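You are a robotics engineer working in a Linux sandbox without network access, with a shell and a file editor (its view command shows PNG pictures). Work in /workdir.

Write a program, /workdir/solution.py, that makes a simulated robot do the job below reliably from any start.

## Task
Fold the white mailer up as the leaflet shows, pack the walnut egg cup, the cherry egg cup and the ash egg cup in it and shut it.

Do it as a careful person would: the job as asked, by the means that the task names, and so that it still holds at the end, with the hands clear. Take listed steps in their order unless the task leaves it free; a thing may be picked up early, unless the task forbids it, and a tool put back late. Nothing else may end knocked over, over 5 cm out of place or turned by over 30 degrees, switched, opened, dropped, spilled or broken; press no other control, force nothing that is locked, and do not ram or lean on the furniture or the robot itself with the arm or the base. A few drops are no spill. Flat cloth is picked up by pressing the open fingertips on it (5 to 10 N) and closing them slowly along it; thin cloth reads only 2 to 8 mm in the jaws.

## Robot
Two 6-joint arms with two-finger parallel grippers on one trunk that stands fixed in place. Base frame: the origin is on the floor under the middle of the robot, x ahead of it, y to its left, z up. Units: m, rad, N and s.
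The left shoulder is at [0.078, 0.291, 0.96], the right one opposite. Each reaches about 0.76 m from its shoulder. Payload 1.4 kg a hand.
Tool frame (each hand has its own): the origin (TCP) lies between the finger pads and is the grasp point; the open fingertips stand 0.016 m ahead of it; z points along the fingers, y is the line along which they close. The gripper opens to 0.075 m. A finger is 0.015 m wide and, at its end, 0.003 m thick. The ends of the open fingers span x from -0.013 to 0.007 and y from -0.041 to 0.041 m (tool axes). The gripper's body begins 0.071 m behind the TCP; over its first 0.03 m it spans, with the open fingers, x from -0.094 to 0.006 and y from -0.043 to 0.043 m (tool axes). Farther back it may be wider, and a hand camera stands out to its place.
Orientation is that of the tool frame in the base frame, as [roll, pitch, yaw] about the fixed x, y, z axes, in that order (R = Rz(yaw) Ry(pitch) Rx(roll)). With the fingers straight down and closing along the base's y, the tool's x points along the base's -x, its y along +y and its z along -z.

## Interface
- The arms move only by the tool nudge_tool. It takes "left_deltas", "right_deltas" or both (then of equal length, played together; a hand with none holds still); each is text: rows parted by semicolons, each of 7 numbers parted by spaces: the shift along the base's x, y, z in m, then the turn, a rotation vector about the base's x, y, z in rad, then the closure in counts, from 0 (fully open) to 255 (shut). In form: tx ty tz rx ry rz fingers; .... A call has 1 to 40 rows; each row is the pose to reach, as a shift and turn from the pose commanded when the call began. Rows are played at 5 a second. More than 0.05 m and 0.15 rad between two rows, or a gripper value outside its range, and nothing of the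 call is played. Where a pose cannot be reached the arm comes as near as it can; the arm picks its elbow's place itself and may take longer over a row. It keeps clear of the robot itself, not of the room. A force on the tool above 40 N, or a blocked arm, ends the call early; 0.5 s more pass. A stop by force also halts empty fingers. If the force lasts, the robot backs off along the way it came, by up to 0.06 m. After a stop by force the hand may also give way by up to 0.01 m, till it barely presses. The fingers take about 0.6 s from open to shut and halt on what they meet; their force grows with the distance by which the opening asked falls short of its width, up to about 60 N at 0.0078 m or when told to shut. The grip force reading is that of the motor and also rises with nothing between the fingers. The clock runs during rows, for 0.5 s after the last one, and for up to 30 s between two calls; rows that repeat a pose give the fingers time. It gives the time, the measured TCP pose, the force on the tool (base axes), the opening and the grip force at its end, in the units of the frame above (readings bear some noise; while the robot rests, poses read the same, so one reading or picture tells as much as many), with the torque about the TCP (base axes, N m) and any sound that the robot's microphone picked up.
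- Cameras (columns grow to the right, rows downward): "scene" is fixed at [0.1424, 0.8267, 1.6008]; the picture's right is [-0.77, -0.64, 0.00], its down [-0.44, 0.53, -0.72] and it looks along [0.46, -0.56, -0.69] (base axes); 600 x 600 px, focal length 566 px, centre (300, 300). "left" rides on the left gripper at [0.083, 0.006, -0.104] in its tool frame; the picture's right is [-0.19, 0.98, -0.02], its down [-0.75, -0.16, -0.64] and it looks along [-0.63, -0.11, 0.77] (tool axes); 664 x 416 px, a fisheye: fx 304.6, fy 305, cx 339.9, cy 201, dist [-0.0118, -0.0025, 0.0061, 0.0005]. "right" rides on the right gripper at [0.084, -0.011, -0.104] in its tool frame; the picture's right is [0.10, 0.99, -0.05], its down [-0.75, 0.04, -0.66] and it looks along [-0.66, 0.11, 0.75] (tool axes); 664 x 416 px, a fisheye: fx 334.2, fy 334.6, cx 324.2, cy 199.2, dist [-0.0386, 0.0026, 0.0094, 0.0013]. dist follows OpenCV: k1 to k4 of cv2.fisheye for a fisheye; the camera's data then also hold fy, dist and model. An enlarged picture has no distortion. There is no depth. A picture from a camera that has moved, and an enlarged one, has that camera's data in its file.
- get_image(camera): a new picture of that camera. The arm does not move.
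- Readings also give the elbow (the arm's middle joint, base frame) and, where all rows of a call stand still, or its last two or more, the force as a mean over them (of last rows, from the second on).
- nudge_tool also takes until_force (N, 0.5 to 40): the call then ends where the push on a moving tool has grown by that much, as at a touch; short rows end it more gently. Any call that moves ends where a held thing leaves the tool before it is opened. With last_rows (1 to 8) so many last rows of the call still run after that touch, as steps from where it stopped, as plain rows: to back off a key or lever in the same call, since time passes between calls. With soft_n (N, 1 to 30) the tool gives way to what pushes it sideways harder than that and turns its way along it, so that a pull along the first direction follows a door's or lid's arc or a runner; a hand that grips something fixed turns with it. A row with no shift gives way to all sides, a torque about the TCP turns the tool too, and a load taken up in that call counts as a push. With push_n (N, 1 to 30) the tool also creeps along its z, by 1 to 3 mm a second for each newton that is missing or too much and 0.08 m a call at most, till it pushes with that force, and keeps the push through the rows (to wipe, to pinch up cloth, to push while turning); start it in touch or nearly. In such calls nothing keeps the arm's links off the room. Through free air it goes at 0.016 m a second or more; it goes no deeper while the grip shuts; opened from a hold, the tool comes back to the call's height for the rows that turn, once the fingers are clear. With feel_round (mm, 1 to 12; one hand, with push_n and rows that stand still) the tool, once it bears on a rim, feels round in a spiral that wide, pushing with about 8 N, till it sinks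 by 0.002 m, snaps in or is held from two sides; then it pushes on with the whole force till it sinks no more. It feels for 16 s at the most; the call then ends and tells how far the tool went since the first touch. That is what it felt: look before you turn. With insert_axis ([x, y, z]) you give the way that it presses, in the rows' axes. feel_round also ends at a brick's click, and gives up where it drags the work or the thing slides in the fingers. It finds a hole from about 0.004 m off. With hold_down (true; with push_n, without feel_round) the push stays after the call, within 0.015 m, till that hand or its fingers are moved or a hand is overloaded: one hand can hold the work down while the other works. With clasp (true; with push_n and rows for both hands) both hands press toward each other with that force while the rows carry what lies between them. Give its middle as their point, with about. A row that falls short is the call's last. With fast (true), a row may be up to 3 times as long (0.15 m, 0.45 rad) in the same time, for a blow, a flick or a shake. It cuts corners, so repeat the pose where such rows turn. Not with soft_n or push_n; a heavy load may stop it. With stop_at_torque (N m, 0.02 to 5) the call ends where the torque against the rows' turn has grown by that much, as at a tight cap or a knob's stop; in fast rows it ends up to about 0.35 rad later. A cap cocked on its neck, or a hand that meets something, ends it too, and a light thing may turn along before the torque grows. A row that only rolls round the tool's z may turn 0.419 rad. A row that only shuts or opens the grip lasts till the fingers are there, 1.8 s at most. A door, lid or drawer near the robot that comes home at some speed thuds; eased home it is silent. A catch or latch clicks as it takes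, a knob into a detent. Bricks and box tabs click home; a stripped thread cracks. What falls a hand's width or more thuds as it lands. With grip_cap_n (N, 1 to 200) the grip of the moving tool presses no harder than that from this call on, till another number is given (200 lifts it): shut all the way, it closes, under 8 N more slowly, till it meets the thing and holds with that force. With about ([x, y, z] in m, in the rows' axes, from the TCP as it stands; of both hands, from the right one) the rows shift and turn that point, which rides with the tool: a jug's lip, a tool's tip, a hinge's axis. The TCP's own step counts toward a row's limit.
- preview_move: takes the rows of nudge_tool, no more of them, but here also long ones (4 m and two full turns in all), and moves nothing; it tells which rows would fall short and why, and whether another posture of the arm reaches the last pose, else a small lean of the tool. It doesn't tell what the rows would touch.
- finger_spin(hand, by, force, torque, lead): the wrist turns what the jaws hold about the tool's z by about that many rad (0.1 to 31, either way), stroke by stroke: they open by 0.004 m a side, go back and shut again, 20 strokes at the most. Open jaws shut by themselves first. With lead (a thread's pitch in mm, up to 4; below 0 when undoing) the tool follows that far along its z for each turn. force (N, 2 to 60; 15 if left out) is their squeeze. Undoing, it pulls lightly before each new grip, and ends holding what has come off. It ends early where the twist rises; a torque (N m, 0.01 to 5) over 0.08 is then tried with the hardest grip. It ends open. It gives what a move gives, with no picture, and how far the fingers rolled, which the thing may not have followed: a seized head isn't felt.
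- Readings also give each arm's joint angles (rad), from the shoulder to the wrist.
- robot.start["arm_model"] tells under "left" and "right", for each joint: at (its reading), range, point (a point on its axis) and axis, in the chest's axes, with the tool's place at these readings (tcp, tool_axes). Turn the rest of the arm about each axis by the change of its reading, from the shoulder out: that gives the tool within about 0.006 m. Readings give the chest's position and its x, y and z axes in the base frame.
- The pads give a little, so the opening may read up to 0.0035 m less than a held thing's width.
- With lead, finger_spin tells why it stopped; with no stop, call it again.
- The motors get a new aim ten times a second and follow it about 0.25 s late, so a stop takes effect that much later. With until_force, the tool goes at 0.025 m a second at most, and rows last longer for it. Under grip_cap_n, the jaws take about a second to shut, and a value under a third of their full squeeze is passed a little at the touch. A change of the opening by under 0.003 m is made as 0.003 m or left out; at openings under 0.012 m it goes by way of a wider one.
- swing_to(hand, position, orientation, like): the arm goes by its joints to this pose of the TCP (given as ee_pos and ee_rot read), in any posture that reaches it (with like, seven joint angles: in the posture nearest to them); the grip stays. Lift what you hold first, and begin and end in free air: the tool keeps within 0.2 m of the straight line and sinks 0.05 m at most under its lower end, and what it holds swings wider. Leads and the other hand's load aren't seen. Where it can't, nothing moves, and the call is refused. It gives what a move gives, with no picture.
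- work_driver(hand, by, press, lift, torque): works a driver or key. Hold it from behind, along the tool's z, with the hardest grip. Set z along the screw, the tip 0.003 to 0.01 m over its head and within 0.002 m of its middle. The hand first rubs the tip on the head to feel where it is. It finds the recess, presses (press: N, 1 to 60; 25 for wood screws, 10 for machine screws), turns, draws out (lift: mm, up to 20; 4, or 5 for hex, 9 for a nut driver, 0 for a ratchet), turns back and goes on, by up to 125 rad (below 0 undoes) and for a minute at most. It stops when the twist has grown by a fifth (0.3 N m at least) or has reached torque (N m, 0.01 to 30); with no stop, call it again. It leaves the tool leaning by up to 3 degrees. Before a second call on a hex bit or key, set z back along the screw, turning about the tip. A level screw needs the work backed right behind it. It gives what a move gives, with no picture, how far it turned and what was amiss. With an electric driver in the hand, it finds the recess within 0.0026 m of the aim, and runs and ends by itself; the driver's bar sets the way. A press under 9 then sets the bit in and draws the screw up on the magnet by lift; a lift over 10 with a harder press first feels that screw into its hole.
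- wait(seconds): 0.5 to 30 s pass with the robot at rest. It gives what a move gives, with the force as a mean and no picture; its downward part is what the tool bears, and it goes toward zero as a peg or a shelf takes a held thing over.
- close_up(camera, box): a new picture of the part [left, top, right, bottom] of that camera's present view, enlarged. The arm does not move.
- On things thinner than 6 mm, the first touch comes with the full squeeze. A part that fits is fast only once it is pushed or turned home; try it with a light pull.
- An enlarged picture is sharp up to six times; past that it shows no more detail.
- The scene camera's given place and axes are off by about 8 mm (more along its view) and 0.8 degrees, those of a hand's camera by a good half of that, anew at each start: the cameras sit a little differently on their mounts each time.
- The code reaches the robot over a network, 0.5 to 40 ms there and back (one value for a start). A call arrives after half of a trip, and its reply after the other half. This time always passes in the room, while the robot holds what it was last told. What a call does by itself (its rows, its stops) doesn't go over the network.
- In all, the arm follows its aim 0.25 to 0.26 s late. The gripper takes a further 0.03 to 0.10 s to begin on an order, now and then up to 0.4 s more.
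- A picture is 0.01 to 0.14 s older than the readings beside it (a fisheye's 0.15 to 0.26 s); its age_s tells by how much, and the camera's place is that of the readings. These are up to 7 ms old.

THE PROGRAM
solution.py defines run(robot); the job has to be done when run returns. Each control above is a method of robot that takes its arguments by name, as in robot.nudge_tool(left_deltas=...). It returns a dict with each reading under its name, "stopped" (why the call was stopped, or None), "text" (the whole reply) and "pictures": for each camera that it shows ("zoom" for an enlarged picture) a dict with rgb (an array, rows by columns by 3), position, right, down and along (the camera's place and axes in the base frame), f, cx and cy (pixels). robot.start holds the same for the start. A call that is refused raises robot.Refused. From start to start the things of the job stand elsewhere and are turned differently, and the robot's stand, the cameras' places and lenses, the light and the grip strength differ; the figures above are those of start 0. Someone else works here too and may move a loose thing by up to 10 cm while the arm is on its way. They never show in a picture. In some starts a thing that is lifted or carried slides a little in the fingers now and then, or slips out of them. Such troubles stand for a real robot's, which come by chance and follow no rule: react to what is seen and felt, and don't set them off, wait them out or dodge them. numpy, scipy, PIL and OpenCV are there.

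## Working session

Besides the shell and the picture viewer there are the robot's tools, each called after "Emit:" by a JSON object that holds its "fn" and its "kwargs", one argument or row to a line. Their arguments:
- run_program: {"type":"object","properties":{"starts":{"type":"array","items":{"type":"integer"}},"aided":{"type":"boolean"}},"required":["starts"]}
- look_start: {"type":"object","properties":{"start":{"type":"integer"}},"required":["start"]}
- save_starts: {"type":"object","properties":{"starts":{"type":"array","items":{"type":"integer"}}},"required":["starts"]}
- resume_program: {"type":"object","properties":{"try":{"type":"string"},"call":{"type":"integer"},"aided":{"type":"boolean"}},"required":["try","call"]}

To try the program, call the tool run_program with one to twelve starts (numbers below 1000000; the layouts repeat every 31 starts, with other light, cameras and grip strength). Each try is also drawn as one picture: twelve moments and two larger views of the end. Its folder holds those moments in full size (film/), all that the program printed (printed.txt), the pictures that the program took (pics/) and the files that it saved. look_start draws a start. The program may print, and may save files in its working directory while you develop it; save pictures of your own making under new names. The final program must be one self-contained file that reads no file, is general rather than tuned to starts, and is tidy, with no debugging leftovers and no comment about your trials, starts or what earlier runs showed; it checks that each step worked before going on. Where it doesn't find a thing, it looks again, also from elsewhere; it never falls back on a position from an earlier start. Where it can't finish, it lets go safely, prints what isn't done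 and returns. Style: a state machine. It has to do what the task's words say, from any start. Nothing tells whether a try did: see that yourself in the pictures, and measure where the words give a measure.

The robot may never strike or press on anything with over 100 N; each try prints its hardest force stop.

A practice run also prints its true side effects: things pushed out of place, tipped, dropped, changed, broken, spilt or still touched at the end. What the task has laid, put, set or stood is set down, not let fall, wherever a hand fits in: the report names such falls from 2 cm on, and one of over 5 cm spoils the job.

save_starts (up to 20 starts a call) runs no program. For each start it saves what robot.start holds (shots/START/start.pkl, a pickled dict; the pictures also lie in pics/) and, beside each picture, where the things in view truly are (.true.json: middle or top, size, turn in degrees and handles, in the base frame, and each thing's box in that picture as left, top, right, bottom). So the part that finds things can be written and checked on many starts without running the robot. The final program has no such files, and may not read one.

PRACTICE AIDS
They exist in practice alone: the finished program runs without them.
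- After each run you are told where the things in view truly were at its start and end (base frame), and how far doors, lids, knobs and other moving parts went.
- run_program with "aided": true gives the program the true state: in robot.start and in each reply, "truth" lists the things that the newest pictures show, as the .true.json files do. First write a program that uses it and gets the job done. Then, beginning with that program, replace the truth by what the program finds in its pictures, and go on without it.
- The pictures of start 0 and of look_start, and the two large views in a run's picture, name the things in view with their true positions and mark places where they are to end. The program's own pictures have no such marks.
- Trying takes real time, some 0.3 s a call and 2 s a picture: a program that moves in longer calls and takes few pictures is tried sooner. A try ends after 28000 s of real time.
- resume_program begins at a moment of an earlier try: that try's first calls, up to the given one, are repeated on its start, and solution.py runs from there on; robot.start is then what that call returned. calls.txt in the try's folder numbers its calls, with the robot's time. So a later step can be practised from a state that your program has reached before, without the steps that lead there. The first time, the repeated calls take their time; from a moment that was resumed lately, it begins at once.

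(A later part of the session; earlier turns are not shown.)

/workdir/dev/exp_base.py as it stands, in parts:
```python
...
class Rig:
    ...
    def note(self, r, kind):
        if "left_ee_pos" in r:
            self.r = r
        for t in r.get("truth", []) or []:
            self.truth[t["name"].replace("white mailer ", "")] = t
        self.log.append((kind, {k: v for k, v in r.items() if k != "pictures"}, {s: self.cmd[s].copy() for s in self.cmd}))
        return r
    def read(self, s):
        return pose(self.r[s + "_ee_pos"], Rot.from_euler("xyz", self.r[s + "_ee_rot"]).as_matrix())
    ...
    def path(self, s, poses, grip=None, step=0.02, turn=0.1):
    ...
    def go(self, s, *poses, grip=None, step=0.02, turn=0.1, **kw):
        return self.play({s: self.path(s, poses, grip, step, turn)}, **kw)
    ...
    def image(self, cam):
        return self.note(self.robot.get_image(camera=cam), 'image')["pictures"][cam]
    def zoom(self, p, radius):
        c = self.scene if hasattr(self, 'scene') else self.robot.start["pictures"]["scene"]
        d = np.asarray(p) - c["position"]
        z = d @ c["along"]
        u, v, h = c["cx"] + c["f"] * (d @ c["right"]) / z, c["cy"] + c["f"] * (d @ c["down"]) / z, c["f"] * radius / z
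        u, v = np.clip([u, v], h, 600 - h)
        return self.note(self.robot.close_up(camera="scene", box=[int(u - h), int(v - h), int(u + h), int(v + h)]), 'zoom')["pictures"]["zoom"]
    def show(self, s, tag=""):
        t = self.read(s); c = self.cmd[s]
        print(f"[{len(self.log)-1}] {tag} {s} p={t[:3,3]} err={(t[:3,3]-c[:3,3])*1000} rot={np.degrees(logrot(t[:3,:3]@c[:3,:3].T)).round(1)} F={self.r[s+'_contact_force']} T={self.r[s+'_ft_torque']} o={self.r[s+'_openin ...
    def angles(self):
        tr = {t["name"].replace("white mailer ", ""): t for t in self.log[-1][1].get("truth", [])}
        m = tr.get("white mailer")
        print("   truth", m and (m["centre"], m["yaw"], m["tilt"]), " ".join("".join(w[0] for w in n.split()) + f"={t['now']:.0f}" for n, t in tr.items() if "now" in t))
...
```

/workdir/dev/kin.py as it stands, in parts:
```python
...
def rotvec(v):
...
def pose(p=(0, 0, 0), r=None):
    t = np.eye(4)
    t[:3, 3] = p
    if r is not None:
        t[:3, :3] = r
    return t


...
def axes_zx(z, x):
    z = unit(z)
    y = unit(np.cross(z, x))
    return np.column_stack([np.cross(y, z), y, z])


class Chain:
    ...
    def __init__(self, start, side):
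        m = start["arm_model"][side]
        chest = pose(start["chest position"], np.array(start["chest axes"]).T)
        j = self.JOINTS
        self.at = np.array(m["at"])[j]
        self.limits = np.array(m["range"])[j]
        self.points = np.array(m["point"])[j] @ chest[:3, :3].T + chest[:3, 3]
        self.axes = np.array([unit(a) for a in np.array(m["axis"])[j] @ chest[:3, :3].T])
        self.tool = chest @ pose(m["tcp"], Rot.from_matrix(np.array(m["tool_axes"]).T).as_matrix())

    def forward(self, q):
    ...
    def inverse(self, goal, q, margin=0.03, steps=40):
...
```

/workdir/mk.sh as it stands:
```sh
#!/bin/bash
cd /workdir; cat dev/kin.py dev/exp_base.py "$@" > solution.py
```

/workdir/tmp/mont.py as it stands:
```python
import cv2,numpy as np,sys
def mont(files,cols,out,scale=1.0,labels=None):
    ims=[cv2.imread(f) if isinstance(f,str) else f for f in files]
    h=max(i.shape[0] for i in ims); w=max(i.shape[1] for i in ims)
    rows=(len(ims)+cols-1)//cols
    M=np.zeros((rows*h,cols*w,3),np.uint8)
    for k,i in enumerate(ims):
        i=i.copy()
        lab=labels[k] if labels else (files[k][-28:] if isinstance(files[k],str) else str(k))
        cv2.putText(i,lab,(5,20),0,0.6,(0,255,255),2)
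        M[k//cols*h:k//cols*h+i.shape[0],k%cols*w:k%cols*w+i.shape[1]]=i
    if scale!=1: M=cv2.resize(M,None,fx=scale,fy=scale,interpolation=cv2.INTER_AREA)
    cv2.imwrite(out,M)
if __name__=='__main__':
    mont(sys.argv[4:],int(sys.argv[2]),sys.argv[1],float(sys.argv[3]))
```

View /workdir/tmp/m.png

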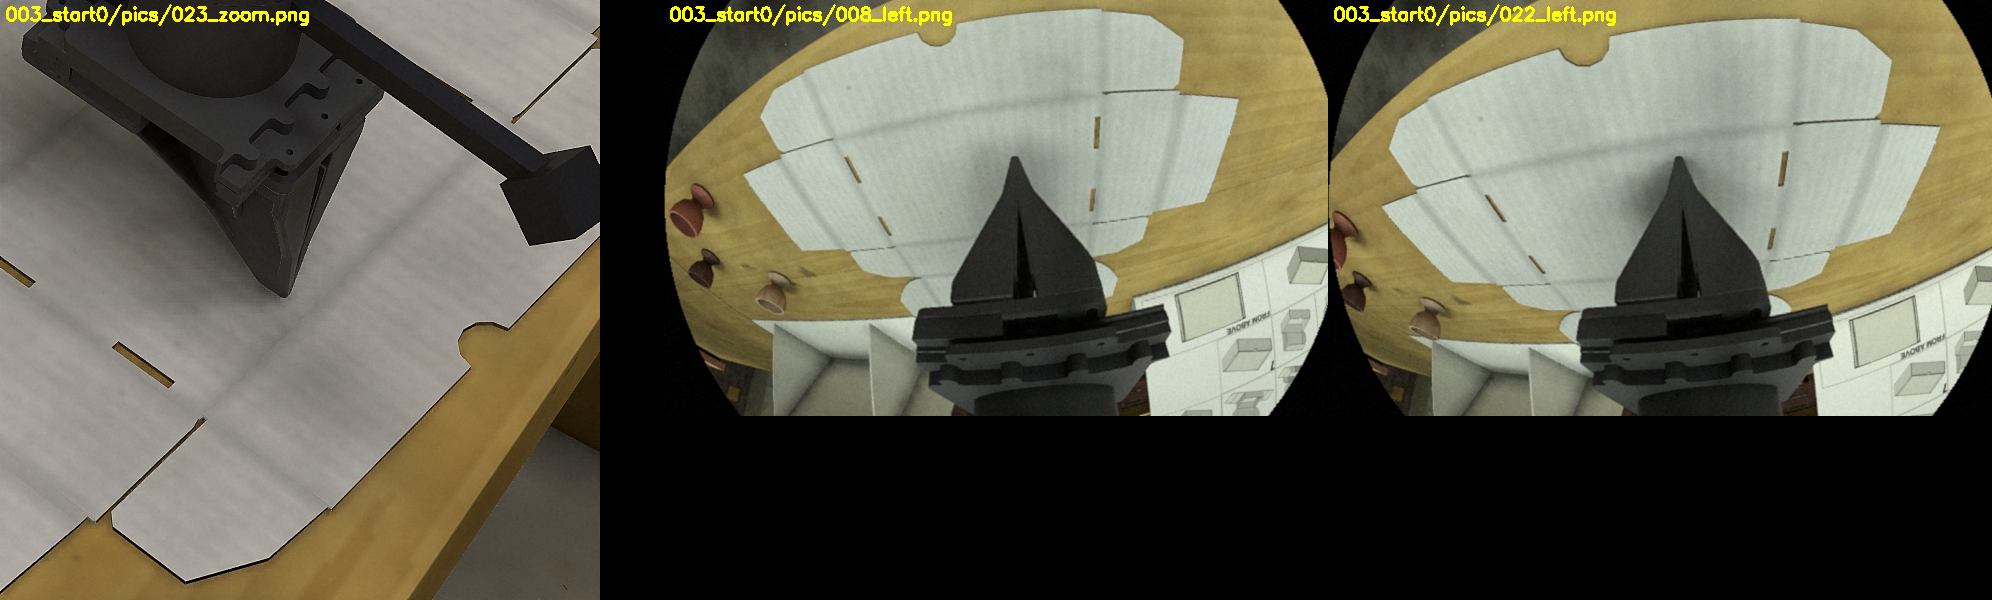

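```bash
cd /workdir; ls runs/004_start0/pics/*.png | xargs -n1 basename | tr '\n' ' '; cat > dev/viz.py <<'E'
import sys,json,pickle,glob,cv2,numpy as np
sys.path.insert(0,'/workdir/tmp'); sys.path.insert(0,'/workdir/dev')
from mont import mont
from kin import *
np.set_printoptions(precision=4,suppress=True,linewidth=200)
def load(f):
    f=f.replace('.png','')
    c={k:(np.array(v) if isinstance(v,list) else v) for k,v in json.load(open(f+'.json')).items()}
    c['rgb']=cv2.imread(f+'.png')[:,:,::-1].copy()
    return c
def proj(c,P):
    d=(np.asarray(P)-c['position'])@np.array([c['right'],c['down'],c['along']]).T
    if c.get('model')=='fisheye':
        r=np.hypot(d[...,0],d[...,1]); th=np.arctan2(r,d[...,2]); k=c['dist']
        s=th*(1+k[0]*th**2+k[1]*th**4+k[2]*th**6+k[3]*th**8)/np.maximum(r,1e-9)
    else: s=1/d[...,2]
    return np.stack([c['cx']+c['f']*d[...,0]*s,c['cy']+c.get('fy',c['f'])*d[...,1]*s],-1)
def rect(c,o,u,v,ur,vr,res,grid=10,gamma=1):
    U,V=np.meshgrid(np.arange(ur[0],ur[1],res),np.arange(vr[0],vr[1],res))
    p=(proj(c,o+U[...,None]*u/1000+V[...,None]*v/1000)-0.5).astype(np.float32)
    im=cv2.remap(c['rgb'][:,:,::-1].copy(),p[...,0],p[...,1],cv2.INTER_CUBIC)
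    im=(255*(im/255.)**gamma).astype(np.uint8)
    if grid:
        ov=im.copy()
        for a in range(int(np.ceil(ur[0]/grid))*grid,int(ur[1]),grid):
            x=int(round((a-ur[0])/res)); cv2.line(ov,(x,0),(x,9999),(255,0,0) if a%(5*grid) else (0,0,255),1)
        for a in range(int(np.ceil(vr[0]/grid))*grid,int(vr[1]),grid):
            x=int(round((a-vr[0])/res)); cv2.line(ov,(0,x),(9999,x),(255,0,0) if a%(5*grid) else (0,0,255),1)
        im=cv2.addWeighted(im,.7,ov,.3,0)
        for a in range(int(np.ceil(ur[0]/grid/2))*grid*2,int(ur[1]),grid*2): cv2.putText(im,str(a),(int((a-ur[0])/res)-10,12),0,0.4,(0,255,0),1)
        for a in range(int(np.ceil(vr[0]/grid/2))*grid*2,int(vr[1]),grid*2): cv2.putText(im,str(a),(0,int((a-vr[0])/res)+4),0,0.4,(0,255,0),1)
    return im
def tcp(r,s): return pose(r[s+'_ee_pos'],Rot.from_euler('xyz',r[s+'_ee_rot']).as_matrix())
E
python3 - <<'E'
import sys; sys.path.insert(0,'dev')
from viz import *
L=pickle.load(open('runs/004_start0/log.pkl','rb'))
fs=sorted(glob.glob('runs/004_start0/pics/*zoom.png'))[8:]
ims=[];ims2=[]
for k,(li,ax) in enumerate([(12,1),(15,1),(18,0)]):
    T=tcp(L[li][1],'left')
    ims.append(rect(load(fs[2*k]),T[:3,3],T[:3,ax],T[:3,2],(-150,150),(-250,50),0.5,10,0.5))
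    ims2.append(rect(load(fs[2*k+1]),T[:3,3],T[:3,ax],T[:3,2],(-60-20*(ax==0),60-20*(ax==0)),(-90,30),0.2,5,0.5))
mont(ims+ims2,3,'tmp/m.png')
E
```

```text
000_left.png 000_right.png 000_scene.png 002_scene.png 003_zoom.png 004_zoom.png 005_zoom.png 006_zoom.png 007_zoom.png 008_zoom.png 009_zoom.png 010_zoom.png 013_zoom.png 014_zoom.png 016_zoom.png 017_zoom.png 020_zoom.png 021_zoom.png 023_zoom.png 024_zoom.png 027_zoom.png 028_zoom.png 030_zoom.png 031_zoom.png 033_zoom.png 034_zoom.png 035_scene.png 
```

View /workdir/tmp/m.png

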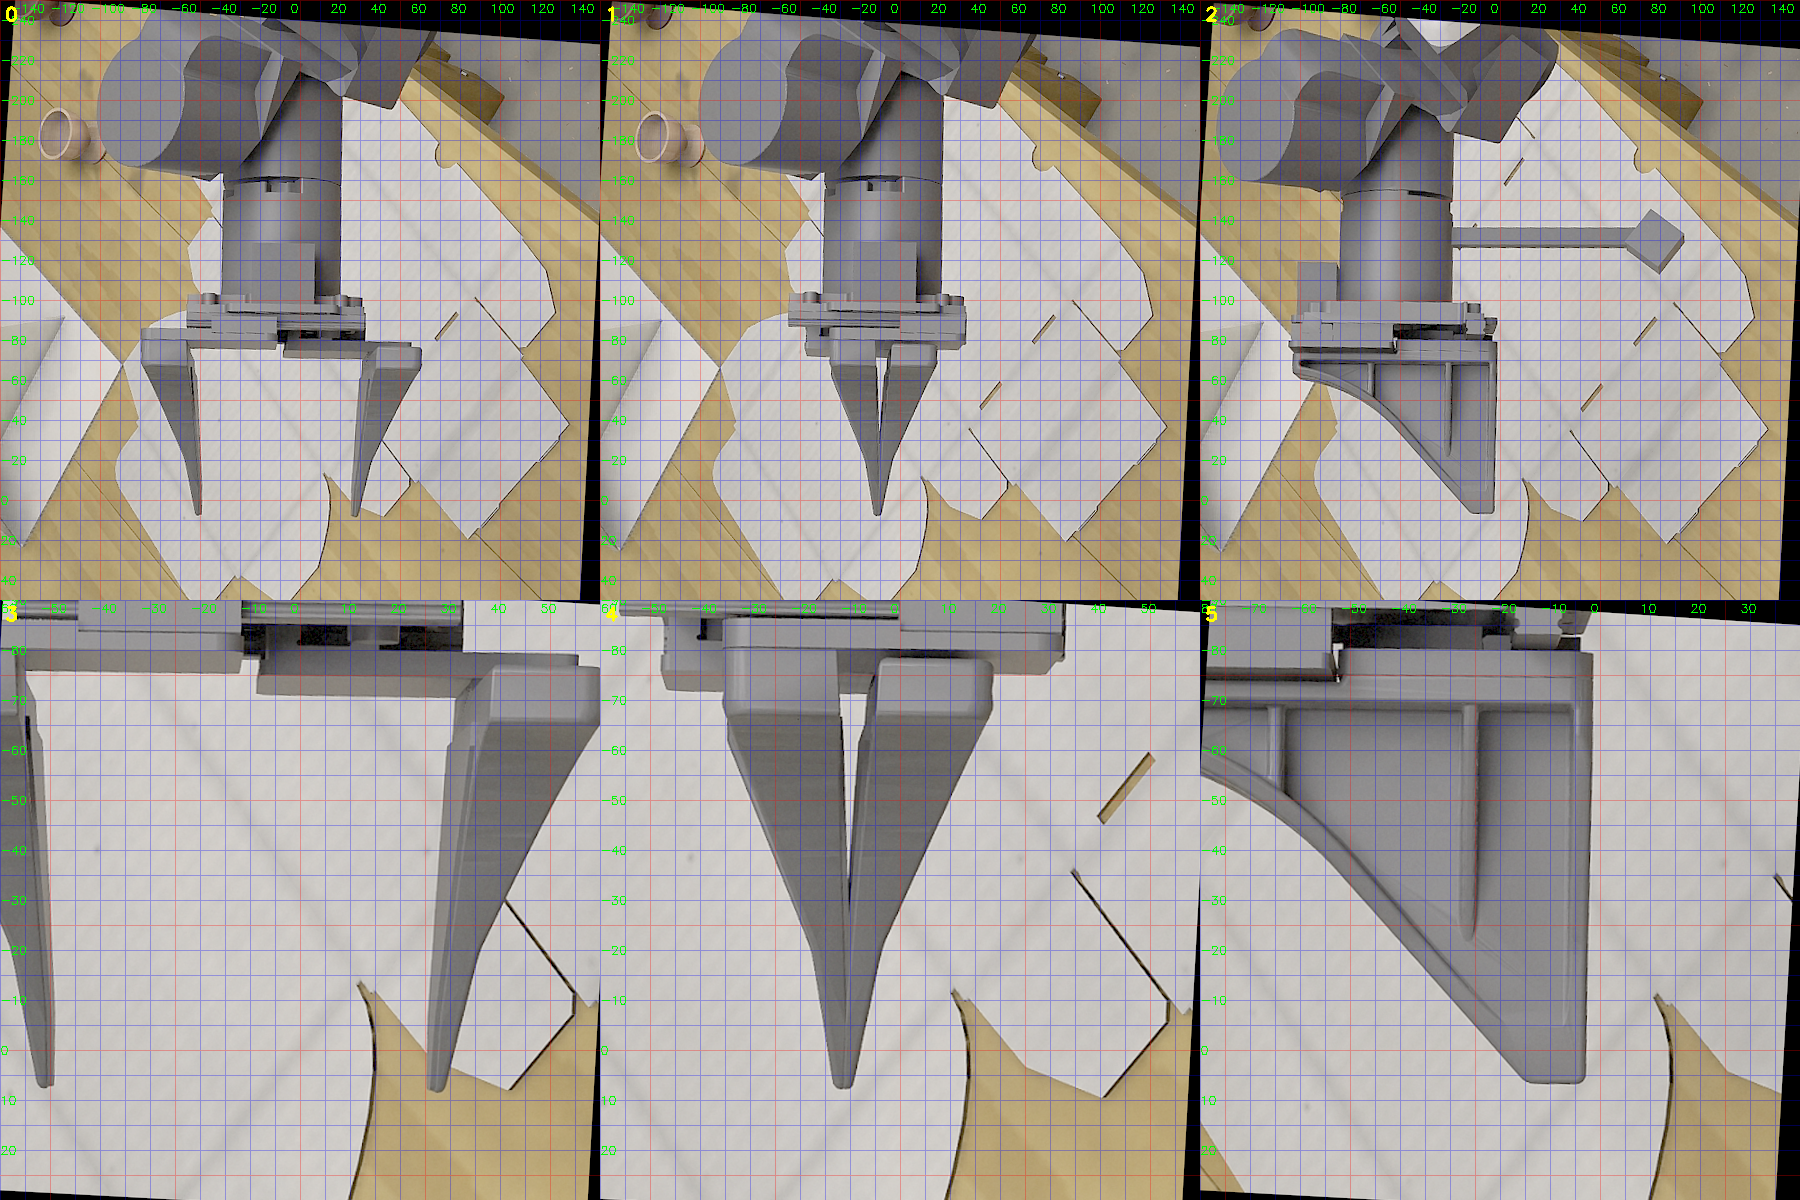

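```bash
cd /workdir
python3 - <<'E'
import sys; sys.path.insert(0,'dev')
from viz import *
from collections import defaultdict
# local geometry from truths
acc=defaultdict(list)
for s in range(16):
    T={}
    for c in ['scene','left','right']:
        for t in json.load(open(f'/workdir/shots/{s}/pics/000_{c}.true.json'))['things']: T[t['name'].replace('white mailer ','')]=t
    m=T['white mailer']; a=np.radians(m['yaw'])
    if 'right inner wall' in T and 'left inner wall' in T:
        d=np.array(T['right inner wall']['handles'][0])-T['left inner wall']['handles'][0]; a=np.arctan2(d[1],d[0])
    R=rotvec([0,0,a])
    for n,t in T.items():
        if 'pivot' in t:
            acc[n].append(np.r_[(R.T@(np.array(t['centre'])-m['centre']))[:2],(R.T@(np.array(t['pivot'])-m['centre']))[:2]]*1000)
for n,v in acc.items(): print(n,len(v),np.mean(v,0).round(1))
c=load('runs/004_start0/pics/003_zoom')
R=rotvec([0,0,np.radians(-94.2)])
im=rect(c,np.array([0.493,0.183,0.74]),R[:,0],R[:,1],(-230,230),(-140,300),0.33,10,0.8)
cv2.imwrite('tmp/m.png',im)
E
```

```text
front wall 16 [ -0.1 -85.   -0.1 -58.7]
right front ear 14 [114.  -84.2  88.2 -86.2]
left front ear 16 [-114.3  -84.1  -88.4  -86. ]
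right outer wall 14 [118.   -0.2  90.7  -0. ]
right wall top 14 [147.3  -0.  144.8  -0.2]
right inner wall 13 [176.1  -0.2 149.5  -0.1]
left outer wall 16 [-117.9   -0.1  -90.8    0. ]
left wall top 16 [-147.4    0.1 -144.9    0.1]
back wall 16 [ 0.2 85.5  0.1 58.5]
right back ear 9 [114.4  83.8  88.5  85.9]
left inner wall 13 [-176.2   -0.  -149.5   -0. ]
left back ear 10 [-113.9   83.8  -88.5   85.8]
left lid wing 2 [-102.6  172.1  -82.7  169.1]
lid 2 [ -0.4 169.8  -0.6 112.8]
tuck flap 2 [ -0.4 251.2  -0.3 227.4]
right lid wing 2 [102.4 172.8  81.9 169.4]
```

View /workdir/tmp/m.png

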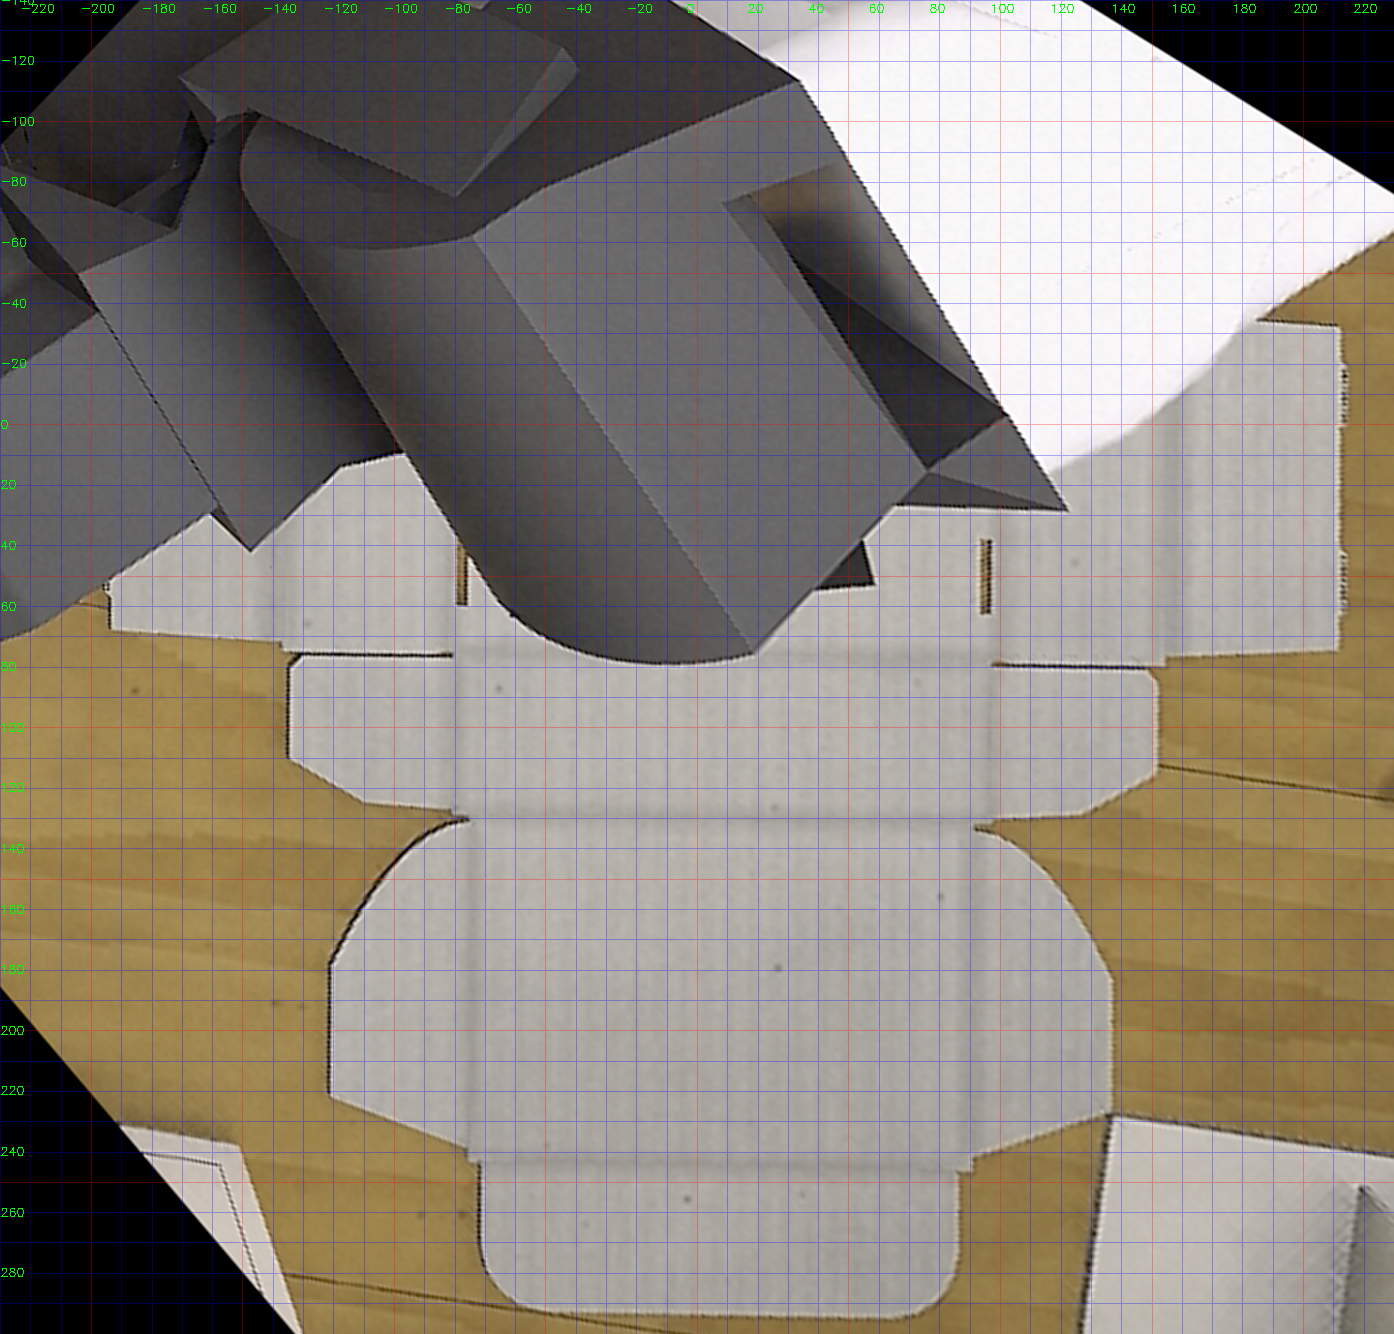

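```bash
cd /workdir
cat >> dev/exp_base.py <<'E'

def mailer(g):
    m = g.truth["white mailer"]
    return pose(np.array(m["centre"]) - [0, 0, 0.001], rotvec([0, 0, np.radians(m["yaw"])]))

def tip(M, p, z, x):
    R = M[:3, :3] @ axes_zx(z, x)
    return pose(M[:3, :3] @ (np.array(p) / 1000) + M[:3, 3] - R[:, 2] * 0.016, R)
E
cat > dev/e3.py <<'E'
def experiment(g):
    M = mailer(g)
    zr, xr = [-0.55, 0.1, -0.83], [1, -0.2, 0]
    zl, xl = [0.15, 0.35, -0.9], [1, 0, 0]
    g.go("left", tip(M, (-45, -135, 80), zl, xl), grip=255)
    g.go("right", tip(M, (65, 25, 120), zr, xr), grip=255)
    g.go("right", tip(M, (65, 25, 15), zr, xr))
    g.go("right", tip(M, (65, 25, -20), zr, xr), step=0.005)
    g.show("right")
    def L(v, z, step=0.004, u=-45):
        g.go("left", tip(M, (u, v, z), zl, xl), step=step)
        g.show("left", f"{v:.0f},{z:.0f}"); g.angles()
    L(-135, 10, 0.02); L(-135, -7)
    L(-115, -5); L(-105, -5)
    g.zoom(M[:3, 3], 0.2)
    L(-105, 2);L(-105, 8); L(-105, 15); L(-100, 22); L(-95, 28)
    g.zoom(M[:3, 3], 0.2)
    for a in (60, 90, 110, 130):
        r = np.radians(a)
        L(-58.6 - 3 - 35 * np.cos(r), 35 * np.sin(r) + 2)
        if a in (90,130): g.zoom(M[:3, 3], 0.2)
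        L(-110, 25, 0.01) if a == 60 else L(-100, 30, 0.01)
        g.note(g.robot.wait(seconds=3), 'wait'); g.angles()
    g.note(g.robot.wait(seconds=20), 'wait'); g.angles()
    g.zoom(M[:3, 3], 0.2)
    g.image("right")
E
./mk.sh dev/e3.py
```

```text
(no output)
```

Emit:
{"fn": "run_program", "kwargs": {
  "starts": [7],
  "aided": true
}}

```text
start 7: the program ran to its end; ended at 74 s after 32 calls; force stops 0; side effects: order box is still touched; picture: runs/005_start7/film.png
truly, at the start (base frame, m): white mailer middle [0.395, 0.164, 0.749], turned -96.0 degrees; walnut egg cup middle [0.434, -0.081, 0.77], turned -41.0 degrees; white mailer inside top [0.399, 0.163, 0.75], turned -96.0 degrees; cherry egg cup middle [0.482, -0.319, 0.77], turned 6.0 degrees; ash egg cup middle [0.45, -0.255, 0.77], turned 99.0 degrees; white mailer right front ear middle [0.299, 0.059, 0.749], turned to -0.0 degrees (shut 90.0, open 0.0); white mailer front wall middle [0.31, 0.172, 0.749], turned to 0.0 degrees (shut 90.0, open 0.0); white mailer right outer wall middle [0.382, 0.046, 0.749], turned to 0.0 degrees (shut 90.0, open 0.0); white mailer right wall top middle [0.379, 0.017, 0.749], turned to 0.0 degrees (shut 90.0, open 0.0); white mailer right inner wall middle [0.376, -0.012, 0.749], turned to 0.0 degrees (shut 90.0, open 0.0); white mailer right back ear middle [0.466, 0.041, 0.749], turned to 0.0 degrees (shut 90.0, open 0.0); white mailer back wall middle [0.48, 0.155, 0.749], turned to -0.0 degrees (shut 90.0, open 0.0); white mailer left front ear middle [0.323, 0.286, 0.749], turned to -0.0 degrees (shut 90.0, open 0.0); white mailer left outer wall middle [0.407, 0.281, 0.749], turned to 0.0 degrees (shut 90.0, open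 0.0); white mailer left wall top middle [0.41, 0.31, 0.749], turned to 0.0 degrees (shut 90.0, open 0.0); white mailer left back ear middle [0.49, 0.268, 0.749], turned to 0.0 degrees (shut 90.0, open 0.0)
truly, at the end (base frame, m): white mailer middle [0.401, 0.171, 0.749], turned -96.0 degrees; walnut egg cup middle [0.434, -0.081, 0.77], turned -41.0 degrees; white mailer inside top [0.405, 0.171, 0.75], turned -96.0 degrees; cherry egg cup middle [0.482, -0.319, 0.77], turned 6.0 degrees; ash egg cup middle [0.45, -0.255, 0.77], turned 99.0 degrees; white mailer right outer wall middle [0.389, 0.054, 0.749], turned to 0.0 degrees (shut 90.0, open 0.0); white mailer front wall middle [0.316, 0.18, 0.749], turned to 0.0 degrees (shut 90.0, open 0.0); white mailer right back ear middle [0.473, 0.05, 0.749], turned to 0.0 degrees (shut 90.0, open 0.0); white mailer right wall top middle [0.386, 0.025, 0.749], turned to -0.0 degrees (shut 90.0, open 0.0); white mailer left front ear middle [0.328, 0.293, 0.749], turned to 0.0 degrees (shut 90.0, open 0.0); white mailer back wall middle [0.486, 0.163, 0.749], turned to 0.0 degrees (shut 90.0, open 0.0); white mailer right inner wall middle [0.383, -0.004, 0.749], turned to 0.0 degrees (shut 90.0, open 0.0); white mailer right front ear middle [0.306, 0.066, 0.749], turned to -0.0 degrees (shut 90.0, open 0.0); white mailer left outer wall middle [0.412, 0.289, 0.749], turned to 0.0 degrees (shut 90.0, open 0.0); white mailer right lid wing middle [0.562, 0.052, 0.749], turned to 0.0 degrees (shut 90.0, open 0.0); white mailer left wall top middle [0.415, 0.318, 0.749], turned to -0.0 degrees (shut 90.0, open 0.0)
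truly, parts that move: white mailer right front ear turns from 90 (shut) to 0 (open) degrees: -0 at the start, -0 to -0 on the way, -0 at the end; white mailer front wall turns from 90 (shut) to 0 (open) degrees: 0 at the start, 0 to 0 on the way, 0 at the end; white mailer right outer wall turns from 90 (shut) to 0 (open) degrees: 0 at the start, 0 to 0 on the way, 0 at the end; white mailer right wall top turns from 90 (shut) to 0 (open) degrees: 0 at the start, 0 to 0 on the way, -0 at the end; white mailer right inner wall turns from 90 (shut) to 0 (open) degrees: 0 at the start, 0 to 0 on the way, 0 at the end; white mailer right back ear turns from 90 (shut) to 0 (open) degrees: 0 at the start, 0 to 0 on the way, 0 at the end; white mailer back wall turns from 90 (shut) to 0 (open) degrees: -0 at the start, -0 to -0 on the way, 0 at the end; white mailer left front ear turns from 90 (shut) to 0 (open) degrees: -0 at the start, -0 to -0 on the way, 0 at the end
r=[-0.6948 -0.1631  0.5537] rot=[-0.1 -0.2  0.1] F=[-1.0, 0.2, 0.6] T=[0.04, 0.0, 0.02] o=0.0
   truth ([0.401, 0.171, 0.749], -96.0, 0) row=0 fw=0 rbe=0 rwt=-0 lfe=0 bw=0 riw=-0 rfe=0 low=0 lwt=-0 rlw=0
[17] -110,25 left p=[0.2847 0.2229 0.7873] err=[-0.1641 -0.393  -0.4354] rot=[-0.   0.4  0. ] F=[1.4, -0.9, -1.4] T=[-0.01, 0.01, 0.01] o=0.0
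   truth ([0.401, 0.171, 0.749], -96.0, 0) row=0 fw=0 rbe=0 rwt=-0 lfe=0 bw=0 riw=-0 rfe=0 rlw=0 low=0 l=-0
   truth ([0.401, 0.171, 0.749], -96.0, 0) row=0 fw=0 rbe=0 rwt=-0 lfe=0 bw=0 riw=-0 rfe=0 rlw=0 low=0 l=-0
[19] -62,37 left p=[0.3325 0.2183 0.8003] err=[-0.4989  0.0661  0.5646] rot=[-0.1 -0.2 -0. ] F=[-0.6, 0.9, -0.8] T=[0.02, -0.01, -0.02] o=0.0
   truth ([0.401, 0.171, 0.749], -96.0, 0) row=0 fw=0 rbe=0 rwt=-0 lfe=0 bw=0 riw=-0 low=0 rfe=0 lwt=-0 rlw=0
[21] -100,30 left p=[0.2952 0.2215 0.7916] err=[ 0.3907 -0.7478 -1.1354] rot=[-0.   0.4  0. ] F=[0.4, -0.5, 0.8] T=[0.01, 0.02, 0.0] o=0.0
   truth ([0.401, 0.171, 0.749], -96.0, 0) row=0 fw=0 rbe=0 rwt=-0 lfe=0 bw=0 riw=-0 rfe=0 low=0 rlw=0 lwt=-0
   truth ([0.401, 0.171, 0.749], -96.0, 0) row=0 fw=0 rbe=0 rwt=-0 lfe=0 bw=0 riw=-0 rfe=0 low=0 rlw=0 lwt=-0
[23] -50,35 left p=[0.3447 0.2166 0.7978] err=[-0.204  -0.3826  0.1754] rot=[-0.1 -0.2 -0. ] F=[-0.6, -0.2, 0.1] T=[0.01, 0.0, -0.04] o=0.0
   truth ([0.401, 0.171, 0.749], -96.0, 0) row=0 fw=0 rbe=0 rwt=-0 lfe=0 bw=0 riw=-0 low=0 rfe=0 lwt=-0 rlw=0
[24] -100,30 left p=[0.2951 0.2219 0.7916] err=[ 0.2907 -0.3478 -1.1354] rot=[0.1 0.4 0. ] F=[0.0, -0.5, -0.7] T=[-0.04, 0.03, 0.02] o=0.0
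   truth ([0.401, 0.171, 0.749], -96.0, 0) row=0 fw=0 rbe=0 rwt=-0 lfe=0 bw=0 riw=-0 rfe=0 low=0 rlw=0 lwt=-0
   truth ([0.401, 0.171, 0.749], -96.0, 0) row=0 fw=0 rbe=0 rwt=-0 lfe=0 bw=0 riw=-0 rfe=0 low=0 rlw=0 lwt=-0
[26] -39,29 left p=[0.3544 0.2159 0.7923] err=[-0.9732  0.0178  0.7531] rot=[-0.1 -0.2 -0. ] F=[-2.2, 0.1, 0.8] T=[0.01, -0.01, -0.02] o=0.0
   truth ([0.401, 0.171, 0.749], -96.0, 0) row=0 fw=0 rbe=0 rwt=-0 lfe=0 bw=0 low=0 riw=-0 rfe=0 lwt=-0 rlw=0
[28] -100,30 left p=[0.2951 0.2218 0.7919] err=[ 0.2907 -0.4478 -0.8354] rot=[0.1 0.5 0.1] F=[2.3, 0.5, -0.5] T=[0.01, 0.0, -0.04] o=0.0
   truth ([0.401, 0.171, 0.749], -96.0, 0) row=0 fw=0 rbe=0 rwt=-0 lfe=0 bw=0 riw=-0 rfe=0 low=0 rlw=0 lwt=-0
   truth ([0.401, 0.171, 0.749], -96.0, 0) row=0 fw=0 rbe=0 rwt=-0 lfe=0 bw=0 riw=-0 rfe=0 low=0 rlw=0 lwt=-0
   truth ([0.401, 0.171, 0.749], -96.0, 0) row=0 fw=0 rbe=0 rwt=-0 lfe=0 bw=0 riw=0 rfe=-0 low=0 rlw=0 lwt=-0
```

```bash
cd /workdir; head -18 runs/005_start7/printed.txt | cut -c1-150; python3 tmp/mont.py tmp/m.png 3 0.8 $(ls runs/005_start7/pics/*zoom.png | head -2) $(ls runs/005_start7/pics/*right.png | tail -1)
```

```text
[4]  right p=[0.4193 0.0968 0.7687] err=[ 8.7406  8.6357 27.4293] rot=[ 1.9 -2.  -0.1] F=[-2.2, -2.1, 5.7] T=[-0.05, 0.0, -0.02] o=0.0
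[5] -135,10 left p=[0.2615 0.2267 0.774 ] err=[1.499  0.7937 1.2646] rot=[ 0.2 -0.4 -0. ] F=[0.9, 0.2, 1.3] T=[0.02, 0.03, 0.0] o=0.0
   truth ([0.4, 0.171, 0.749], -96.0, 0) row=0 rbe=0 fw=0 rwt=-0 lfe=0 bw=0 riw=-0 rfe=0 rlw=0 l=-0 low=0
[6] -135,-7 left p=[0.2605 0.2266 0.7564] err=[0.499  0.6937 0.6646] rot=[ 0.1 -0.1  0.1] F=[-0.7, 0.3, 0.7] T=[0.01, 0.02, 0.02] o=0.0
   truth ([0.4, 0.171, 0.749], -96.0, 0) row=0 rbe=0 fw=0 rwt=-0 lfe=0 bw=0 riw=-0 rfe=0 rlw=0 l=-0 low=0
[7] -115,-5 left p=[0.2632 0.2243 0.7529] err=[-16.6914   0.4843  -4.8354] rot=[ 0.   3.2 -0.1] F=[-3.4, 0.9, 1.0] T=[0.08, -0.09, 0.03] o=0.0
   truth ([0.4, 0.171, 0.749], -96.0, 0) row=0 rbe=0 fw=0 rwt=-0 lfe=0 bw=0 riw=-0 rfe=0 rlw=0 l=-0 low=0
[8] -105,-5 left p=[0.2629 0.2229 0.7502] err=[-26.9367   0.1296  -7.5354] rot=[-0.1  5.3 -0.2] F=[-4.9, 1.2, 3.8] T=[0.16, -0.05, 0.1] o=0.0
   truth ([0.4, 0.171, 0.749], -96.0, 0) row=0 rbe=0 fw=0 rwt=-0 lfe=0 bw=0 riw=-0 rfe=0 rlw=0 l=-0 low=0
[10] -105,2 left p=[0.2642 0.2236 0.7549] err=[-25.6367   0.8296  -9.8354] rot=[ 0.2  5.4 -0.3] F=[-2.4, 0.7, -3.2] T=[-0.06, -0.02, 0.03] o=0.0
   truth ([0.401, 0.171, 0.749], -96.0, 0) row=0 rbe=0 fw=0 rwt=-0 lfe=0 bw=0 riw=-0 rfe=0 rlw=0 l=0 low=0
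[11] -105,8 left p=[0.2655 0.2237 0.7608] err=[-24.3367   0.9296  -9.9354] rot=[ 0.2  5.  -0.3] F=[-0.8, -0.1, -3.8] T=[-0.02, 0.0, 0.01] o=0.0
   truth ([0.401, 0.171, 0.749], -96.0, 0) row=0 rbe=0 fw=0 rwt=-0 lfe=0 bw=0 riw=-0 rfe=0 rlw=0 low=0 l=0
[12] -105,15 left p=[0.2654 0.2231 0.7672] err=[-24.4367   0.3296 -10.5354] rot=[ 0.2  5.  -0.4] F=[-1.2, -0.3, -2.9] T=[0.03, 0.06, 0.01] o=0.0
   truth ([0.401, 0.171, 0.749], -96.0, 0) row=0 rbe=0 fw=0 rwt=-0 lfe=0 bw=0 riw=-0 rfe=0 rlw=0 l=-0 low=0
[13] -100,22 left p=[0.293  0.2225 0.7831] err=[-1.8093  0.2522 -1.6354] rot=[-0.   0.5 -0.1] F=[-0.5, 0.3, -0.1] T=[-0.02, -0.04, 0.04] o=0.0
   truth ([0.401, 0.171, 0.749], -96.0, 0) row=0 fw=0 rbe=0 rwt=-0 lfe=0 bw=0 riw=-0 rfe=0 low=0 rlw=0 lwt=-0
[14] -95,28 left p=[0.2978 0.2215 0.7892] err=[-1.9819 -0.2251 -1.5354] rot=[-0.   0.3 -0.1] F=[0.2, 1.3, -1.7] T=[0.0, 0.02, -0.03] o=0.0
```

View /workdir/tmp/m.png

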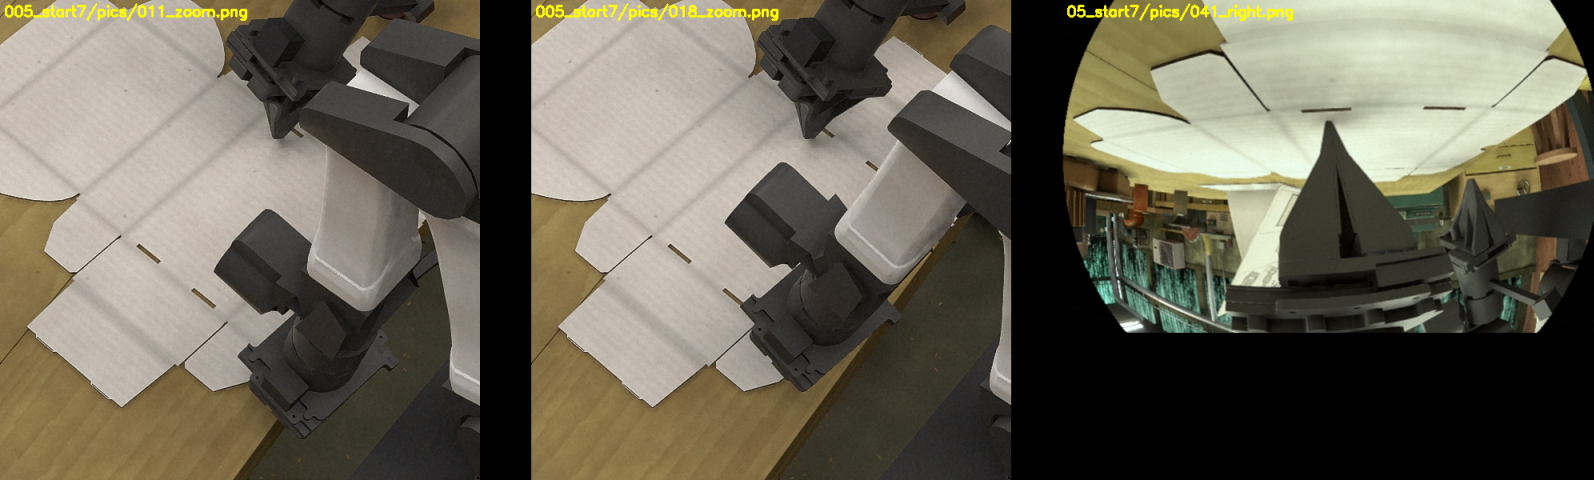

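```bash
cd /workdir; cat > tmp/fitk.py <<'E'
import sys; sys.path.insert(0,'dev')
from viz import *
D=[];TT=[]
for run in sys.argv[1:]:
    L=pickle.load(open(f'{run}/log.pkl','rb'))
    for s in ['left','right']:
        c=Chain(L[0][1],s); last=None
        for k,(kind,r,cmd) in enumerate(L):
            if kind not in('nudge','wait') or r['stopped']: continue
            q=np.array(r[s+'_joint angles'])[c.JOINTS]
            qc,e=c.inverse(cmd[s],q,0)
            if e>1e-3: continue
            J=c.forward(q)[1]
            tau=J.T@np.r_[r[s+'_contact_force'],r[s+'_ft_torque']]
            D.append(q-qc);TT.append(tau)
            if np.abs(q-qc).max()>0.012 and (last is None or np.abs(qc-last).max()>1e-3): print(run[-10:],s,k,((q-qc)*1000).round(0),tau.round(2))
            last=qc
D=np.array(D);TT=np.array(TT)
for j in range(6):
    m=np.abs(D[:,j])>0.01
    print(j,m.sum(),(D[m,j]@TT[m,j])/(D[m,j]@D[m,j]+1e-12), 'free err',np.percentile(np.abs(D[~(np.abs(D).max(1)>0.015),j]),[50,90]))
E
python3 tmp/fitk.py runs/003_start0 runs/005_start7
```

```text
003_start0 left 9 [  0. -12.  -5.  10.   0.   2.] [ 0.   -0.61 -0.05  0.26 -0.02  0.03]
003_start0 left 10 [ -1. -21.  -6.  21.   0.   0.] [-0.51 -1.04 -0.46  0.14  0.2  -0.03]
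003_start0 left 11 [ -1. -29.  -8.  31.   0.   2.] [-0.22 -1.39 -0.07  0.71  0.04 -0.02]
003_start0 left 12 [ -1. -38.  -9.  41.   2.   2.] [-0.19 -2.38 -0.62  0.72  0.01  0.01]
003_start0 left 13 [ -1. -45. -10.  51.   2.   2.] [-0.29 -3.09 -0.87  0.86  0.03 -0.05]
003_start0 left 14 [ -1. -54. -11.  61.   2.   2.] [-0.36 -3.2  -0.78  1.01  0.08 -0.03]
003_start0 left 20 [  0.  10.  10. -12.   0.   0.] [-0.13 -0.06 -0.11 -0.05  0.06 -0.03]
005_start7 left 7 [-4. -0. 17. 40. -2. -7.] [ 0.04  0.43  1.37  0.6   0.08 -0.14]
005_start7 left 8 [-2.  1. 26. 67. -4. -5.] [ 0.03  0.28  1.79  0.83 -0.01 -0.12]
005_start7 left 10 [-2. 16. 20. 60. -1. -7.] [ 0.01  1.07  1.51  0.69  0.24 -0.1 ]
005_start7 left 11 [-2. 16. 21. 54. -1. -8.] [ 0.07  0.86  0.9   0.39  0.22 -0.06]
005_start7 left 12 [ 2. 18. 21. 53. -1. -8.] [ 0.14  0.83  1.05  0.49  0.16 -0.07]
005_start7 right 3 [  1.  -6. -10.  14.   8.   1.] [-0.15  0.54  0.81  0.5   0.07  0.03]
005_start7 right 4 [  1. -48. -15.  14.   2.   1.] [ 0.1  -2.32 -0.64  0.15 -0.15  0.07]
0 0 0.0 free err [0.0005 0.0035]
1 36 54.96227567980054 free err [0.0043 0.0101]
2 31 55.42613153173403 free err [0.0032 0.0069]
3 36 12.663981841788626 free err [0.0026 0.0064]
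4 0 0.0 free err [0.0006 0.0027]
5 0 0.0 free err [0.0024 0.0044]
```

```bash
cd /workdir; cat >> dev/exp_base.py <<'E'

_out = open("out.txt", "w")
_print = print
def print(*a):
    _print(*a, file=_out, flush=True)

KP = np.array([80, 80, 80, 12, 10, 10.])
def force(g, s, t, f, at=0.016):
    c = Chain(g.log[0][1], s) if not hasattr(g, 'chain') else g.chain[s]
    q, e = c.inverse(t, np.array(g.r[s + "_joint angles"])[c.JOINTS], 0.0)
    if e > 0.002: print("UNREACHABLE", s, e, q)
    J = c.forward(q)[1]
    f = np.asarray(f, float)
    return c.forward(q + J.T @ np.r_[f, np.cross(t[:3, 2] * at, f)] / KP)[0]

def brief(g, s, M, tag=""):
    t = g.read(s)
    p = (np.linalg.inv(M) @ t @ [0, 0, 0.016, 1])[:3] * 1000
    tr = {t["name"].replace("white mailer ", ""): t for t in g.log[-1][1].get("truth", [])}
    m = tr.get("white mailer")
    d = ((np.linalg.inv(M) @ [*m["centre"], 1])[:3] * 1000).round(0) if m else None
    snd = [l for l in g.r["text"].split("\n") if "sound" in l or "heard" in l or "click" in l]
    print(f"[{len(g.log)-1}] {tag} {s[0]} tip={p.round(1)} F={(M[:3,:3].T@g.r[s+'_contact_force']).round(0)} box={d},{m and m['yaw']},{m and m['tilt']} " + " ".join("".join(w[0] for w in n.split()) + f"={t['now']:.0f}" for n, t in tr.items() if abs(t.get("now", 0)) > 0.5), *snd)
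E
cat > dev/e3.py <<'E'
def experiment(g):
    M = mailer(g)
    zr, xr = [-0.55, 0.1, -0.83], [1, -0.2, 0]
    zl, xl = [0.15, 0.35, -0.9], [-1, -0.2, 0]
    g.go("left", tip(M, (-45, -122, 80), zl, xl), grip=255)
    g.go("right", tip(M, (65, 25, 120), zr, xr), grip=255)
    g.go("right", tip(M, (65, 25, 15), zr, xr))
    g.go("right", tip(M, (65, 25, 0), zr, xr), force(g, "right", tip(M, (65, 25, 0), zr, xr), [0, 0, -12]), step=0.005)
    brief(g, "right", M)
    M = mailer(g)
    def L(v, z, step=0.004, u=-45, f=(0, 0, 0)):
        g.go("left", force(g, "left", tip(M, (u, v, z), zl, xl), M[:3, :3] @ f), step=step)
        brief(g, "left", M, f"{v:.0f},{z:.0f}")
    L(-121, 10, 0.02); L(-121, 0, f=(0, 0, -2))
    g.image("left")
    L(-114, 0, f=(0, 3, -1)); L(-114, 0, f=(0, 4, 0))
    g.image("left")
    for z in (3, 6, 10, 15, 22, 28):
        L(-60.6 - np.sqrt(54**2 - z * z), z, f=(0, 3 if z < 12 else 1, 0))
    g.image("left")
    for a in (60, 90, 110, 130):
        r = np.radians(a)
        L(-58.6 - 3 - 35 * np.cos(r), 35 * np.sin(r) + 2)
        if a in (90,130): g.image("left")
        L(-110, 25, 0.01) if a == 60 else L(-100, 30, 0.01)
        g.note(g.robot.wait(seconds=3), 'wait'); brief(g, "left", M)
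    g.note(g.robot.wait(seconds=20), 'wait'); brief(g, "left", M)
    g.zoom(M[:3, 3], 0.2)
E
./mk.sh dev/e3.py; cat > last.sh <<'E'
#!/bin/bash
ls -d /workdir/runs/* | sort -V | tail -${1:-1}
E
chmod +x last.sh
```

```text
(no output)
```

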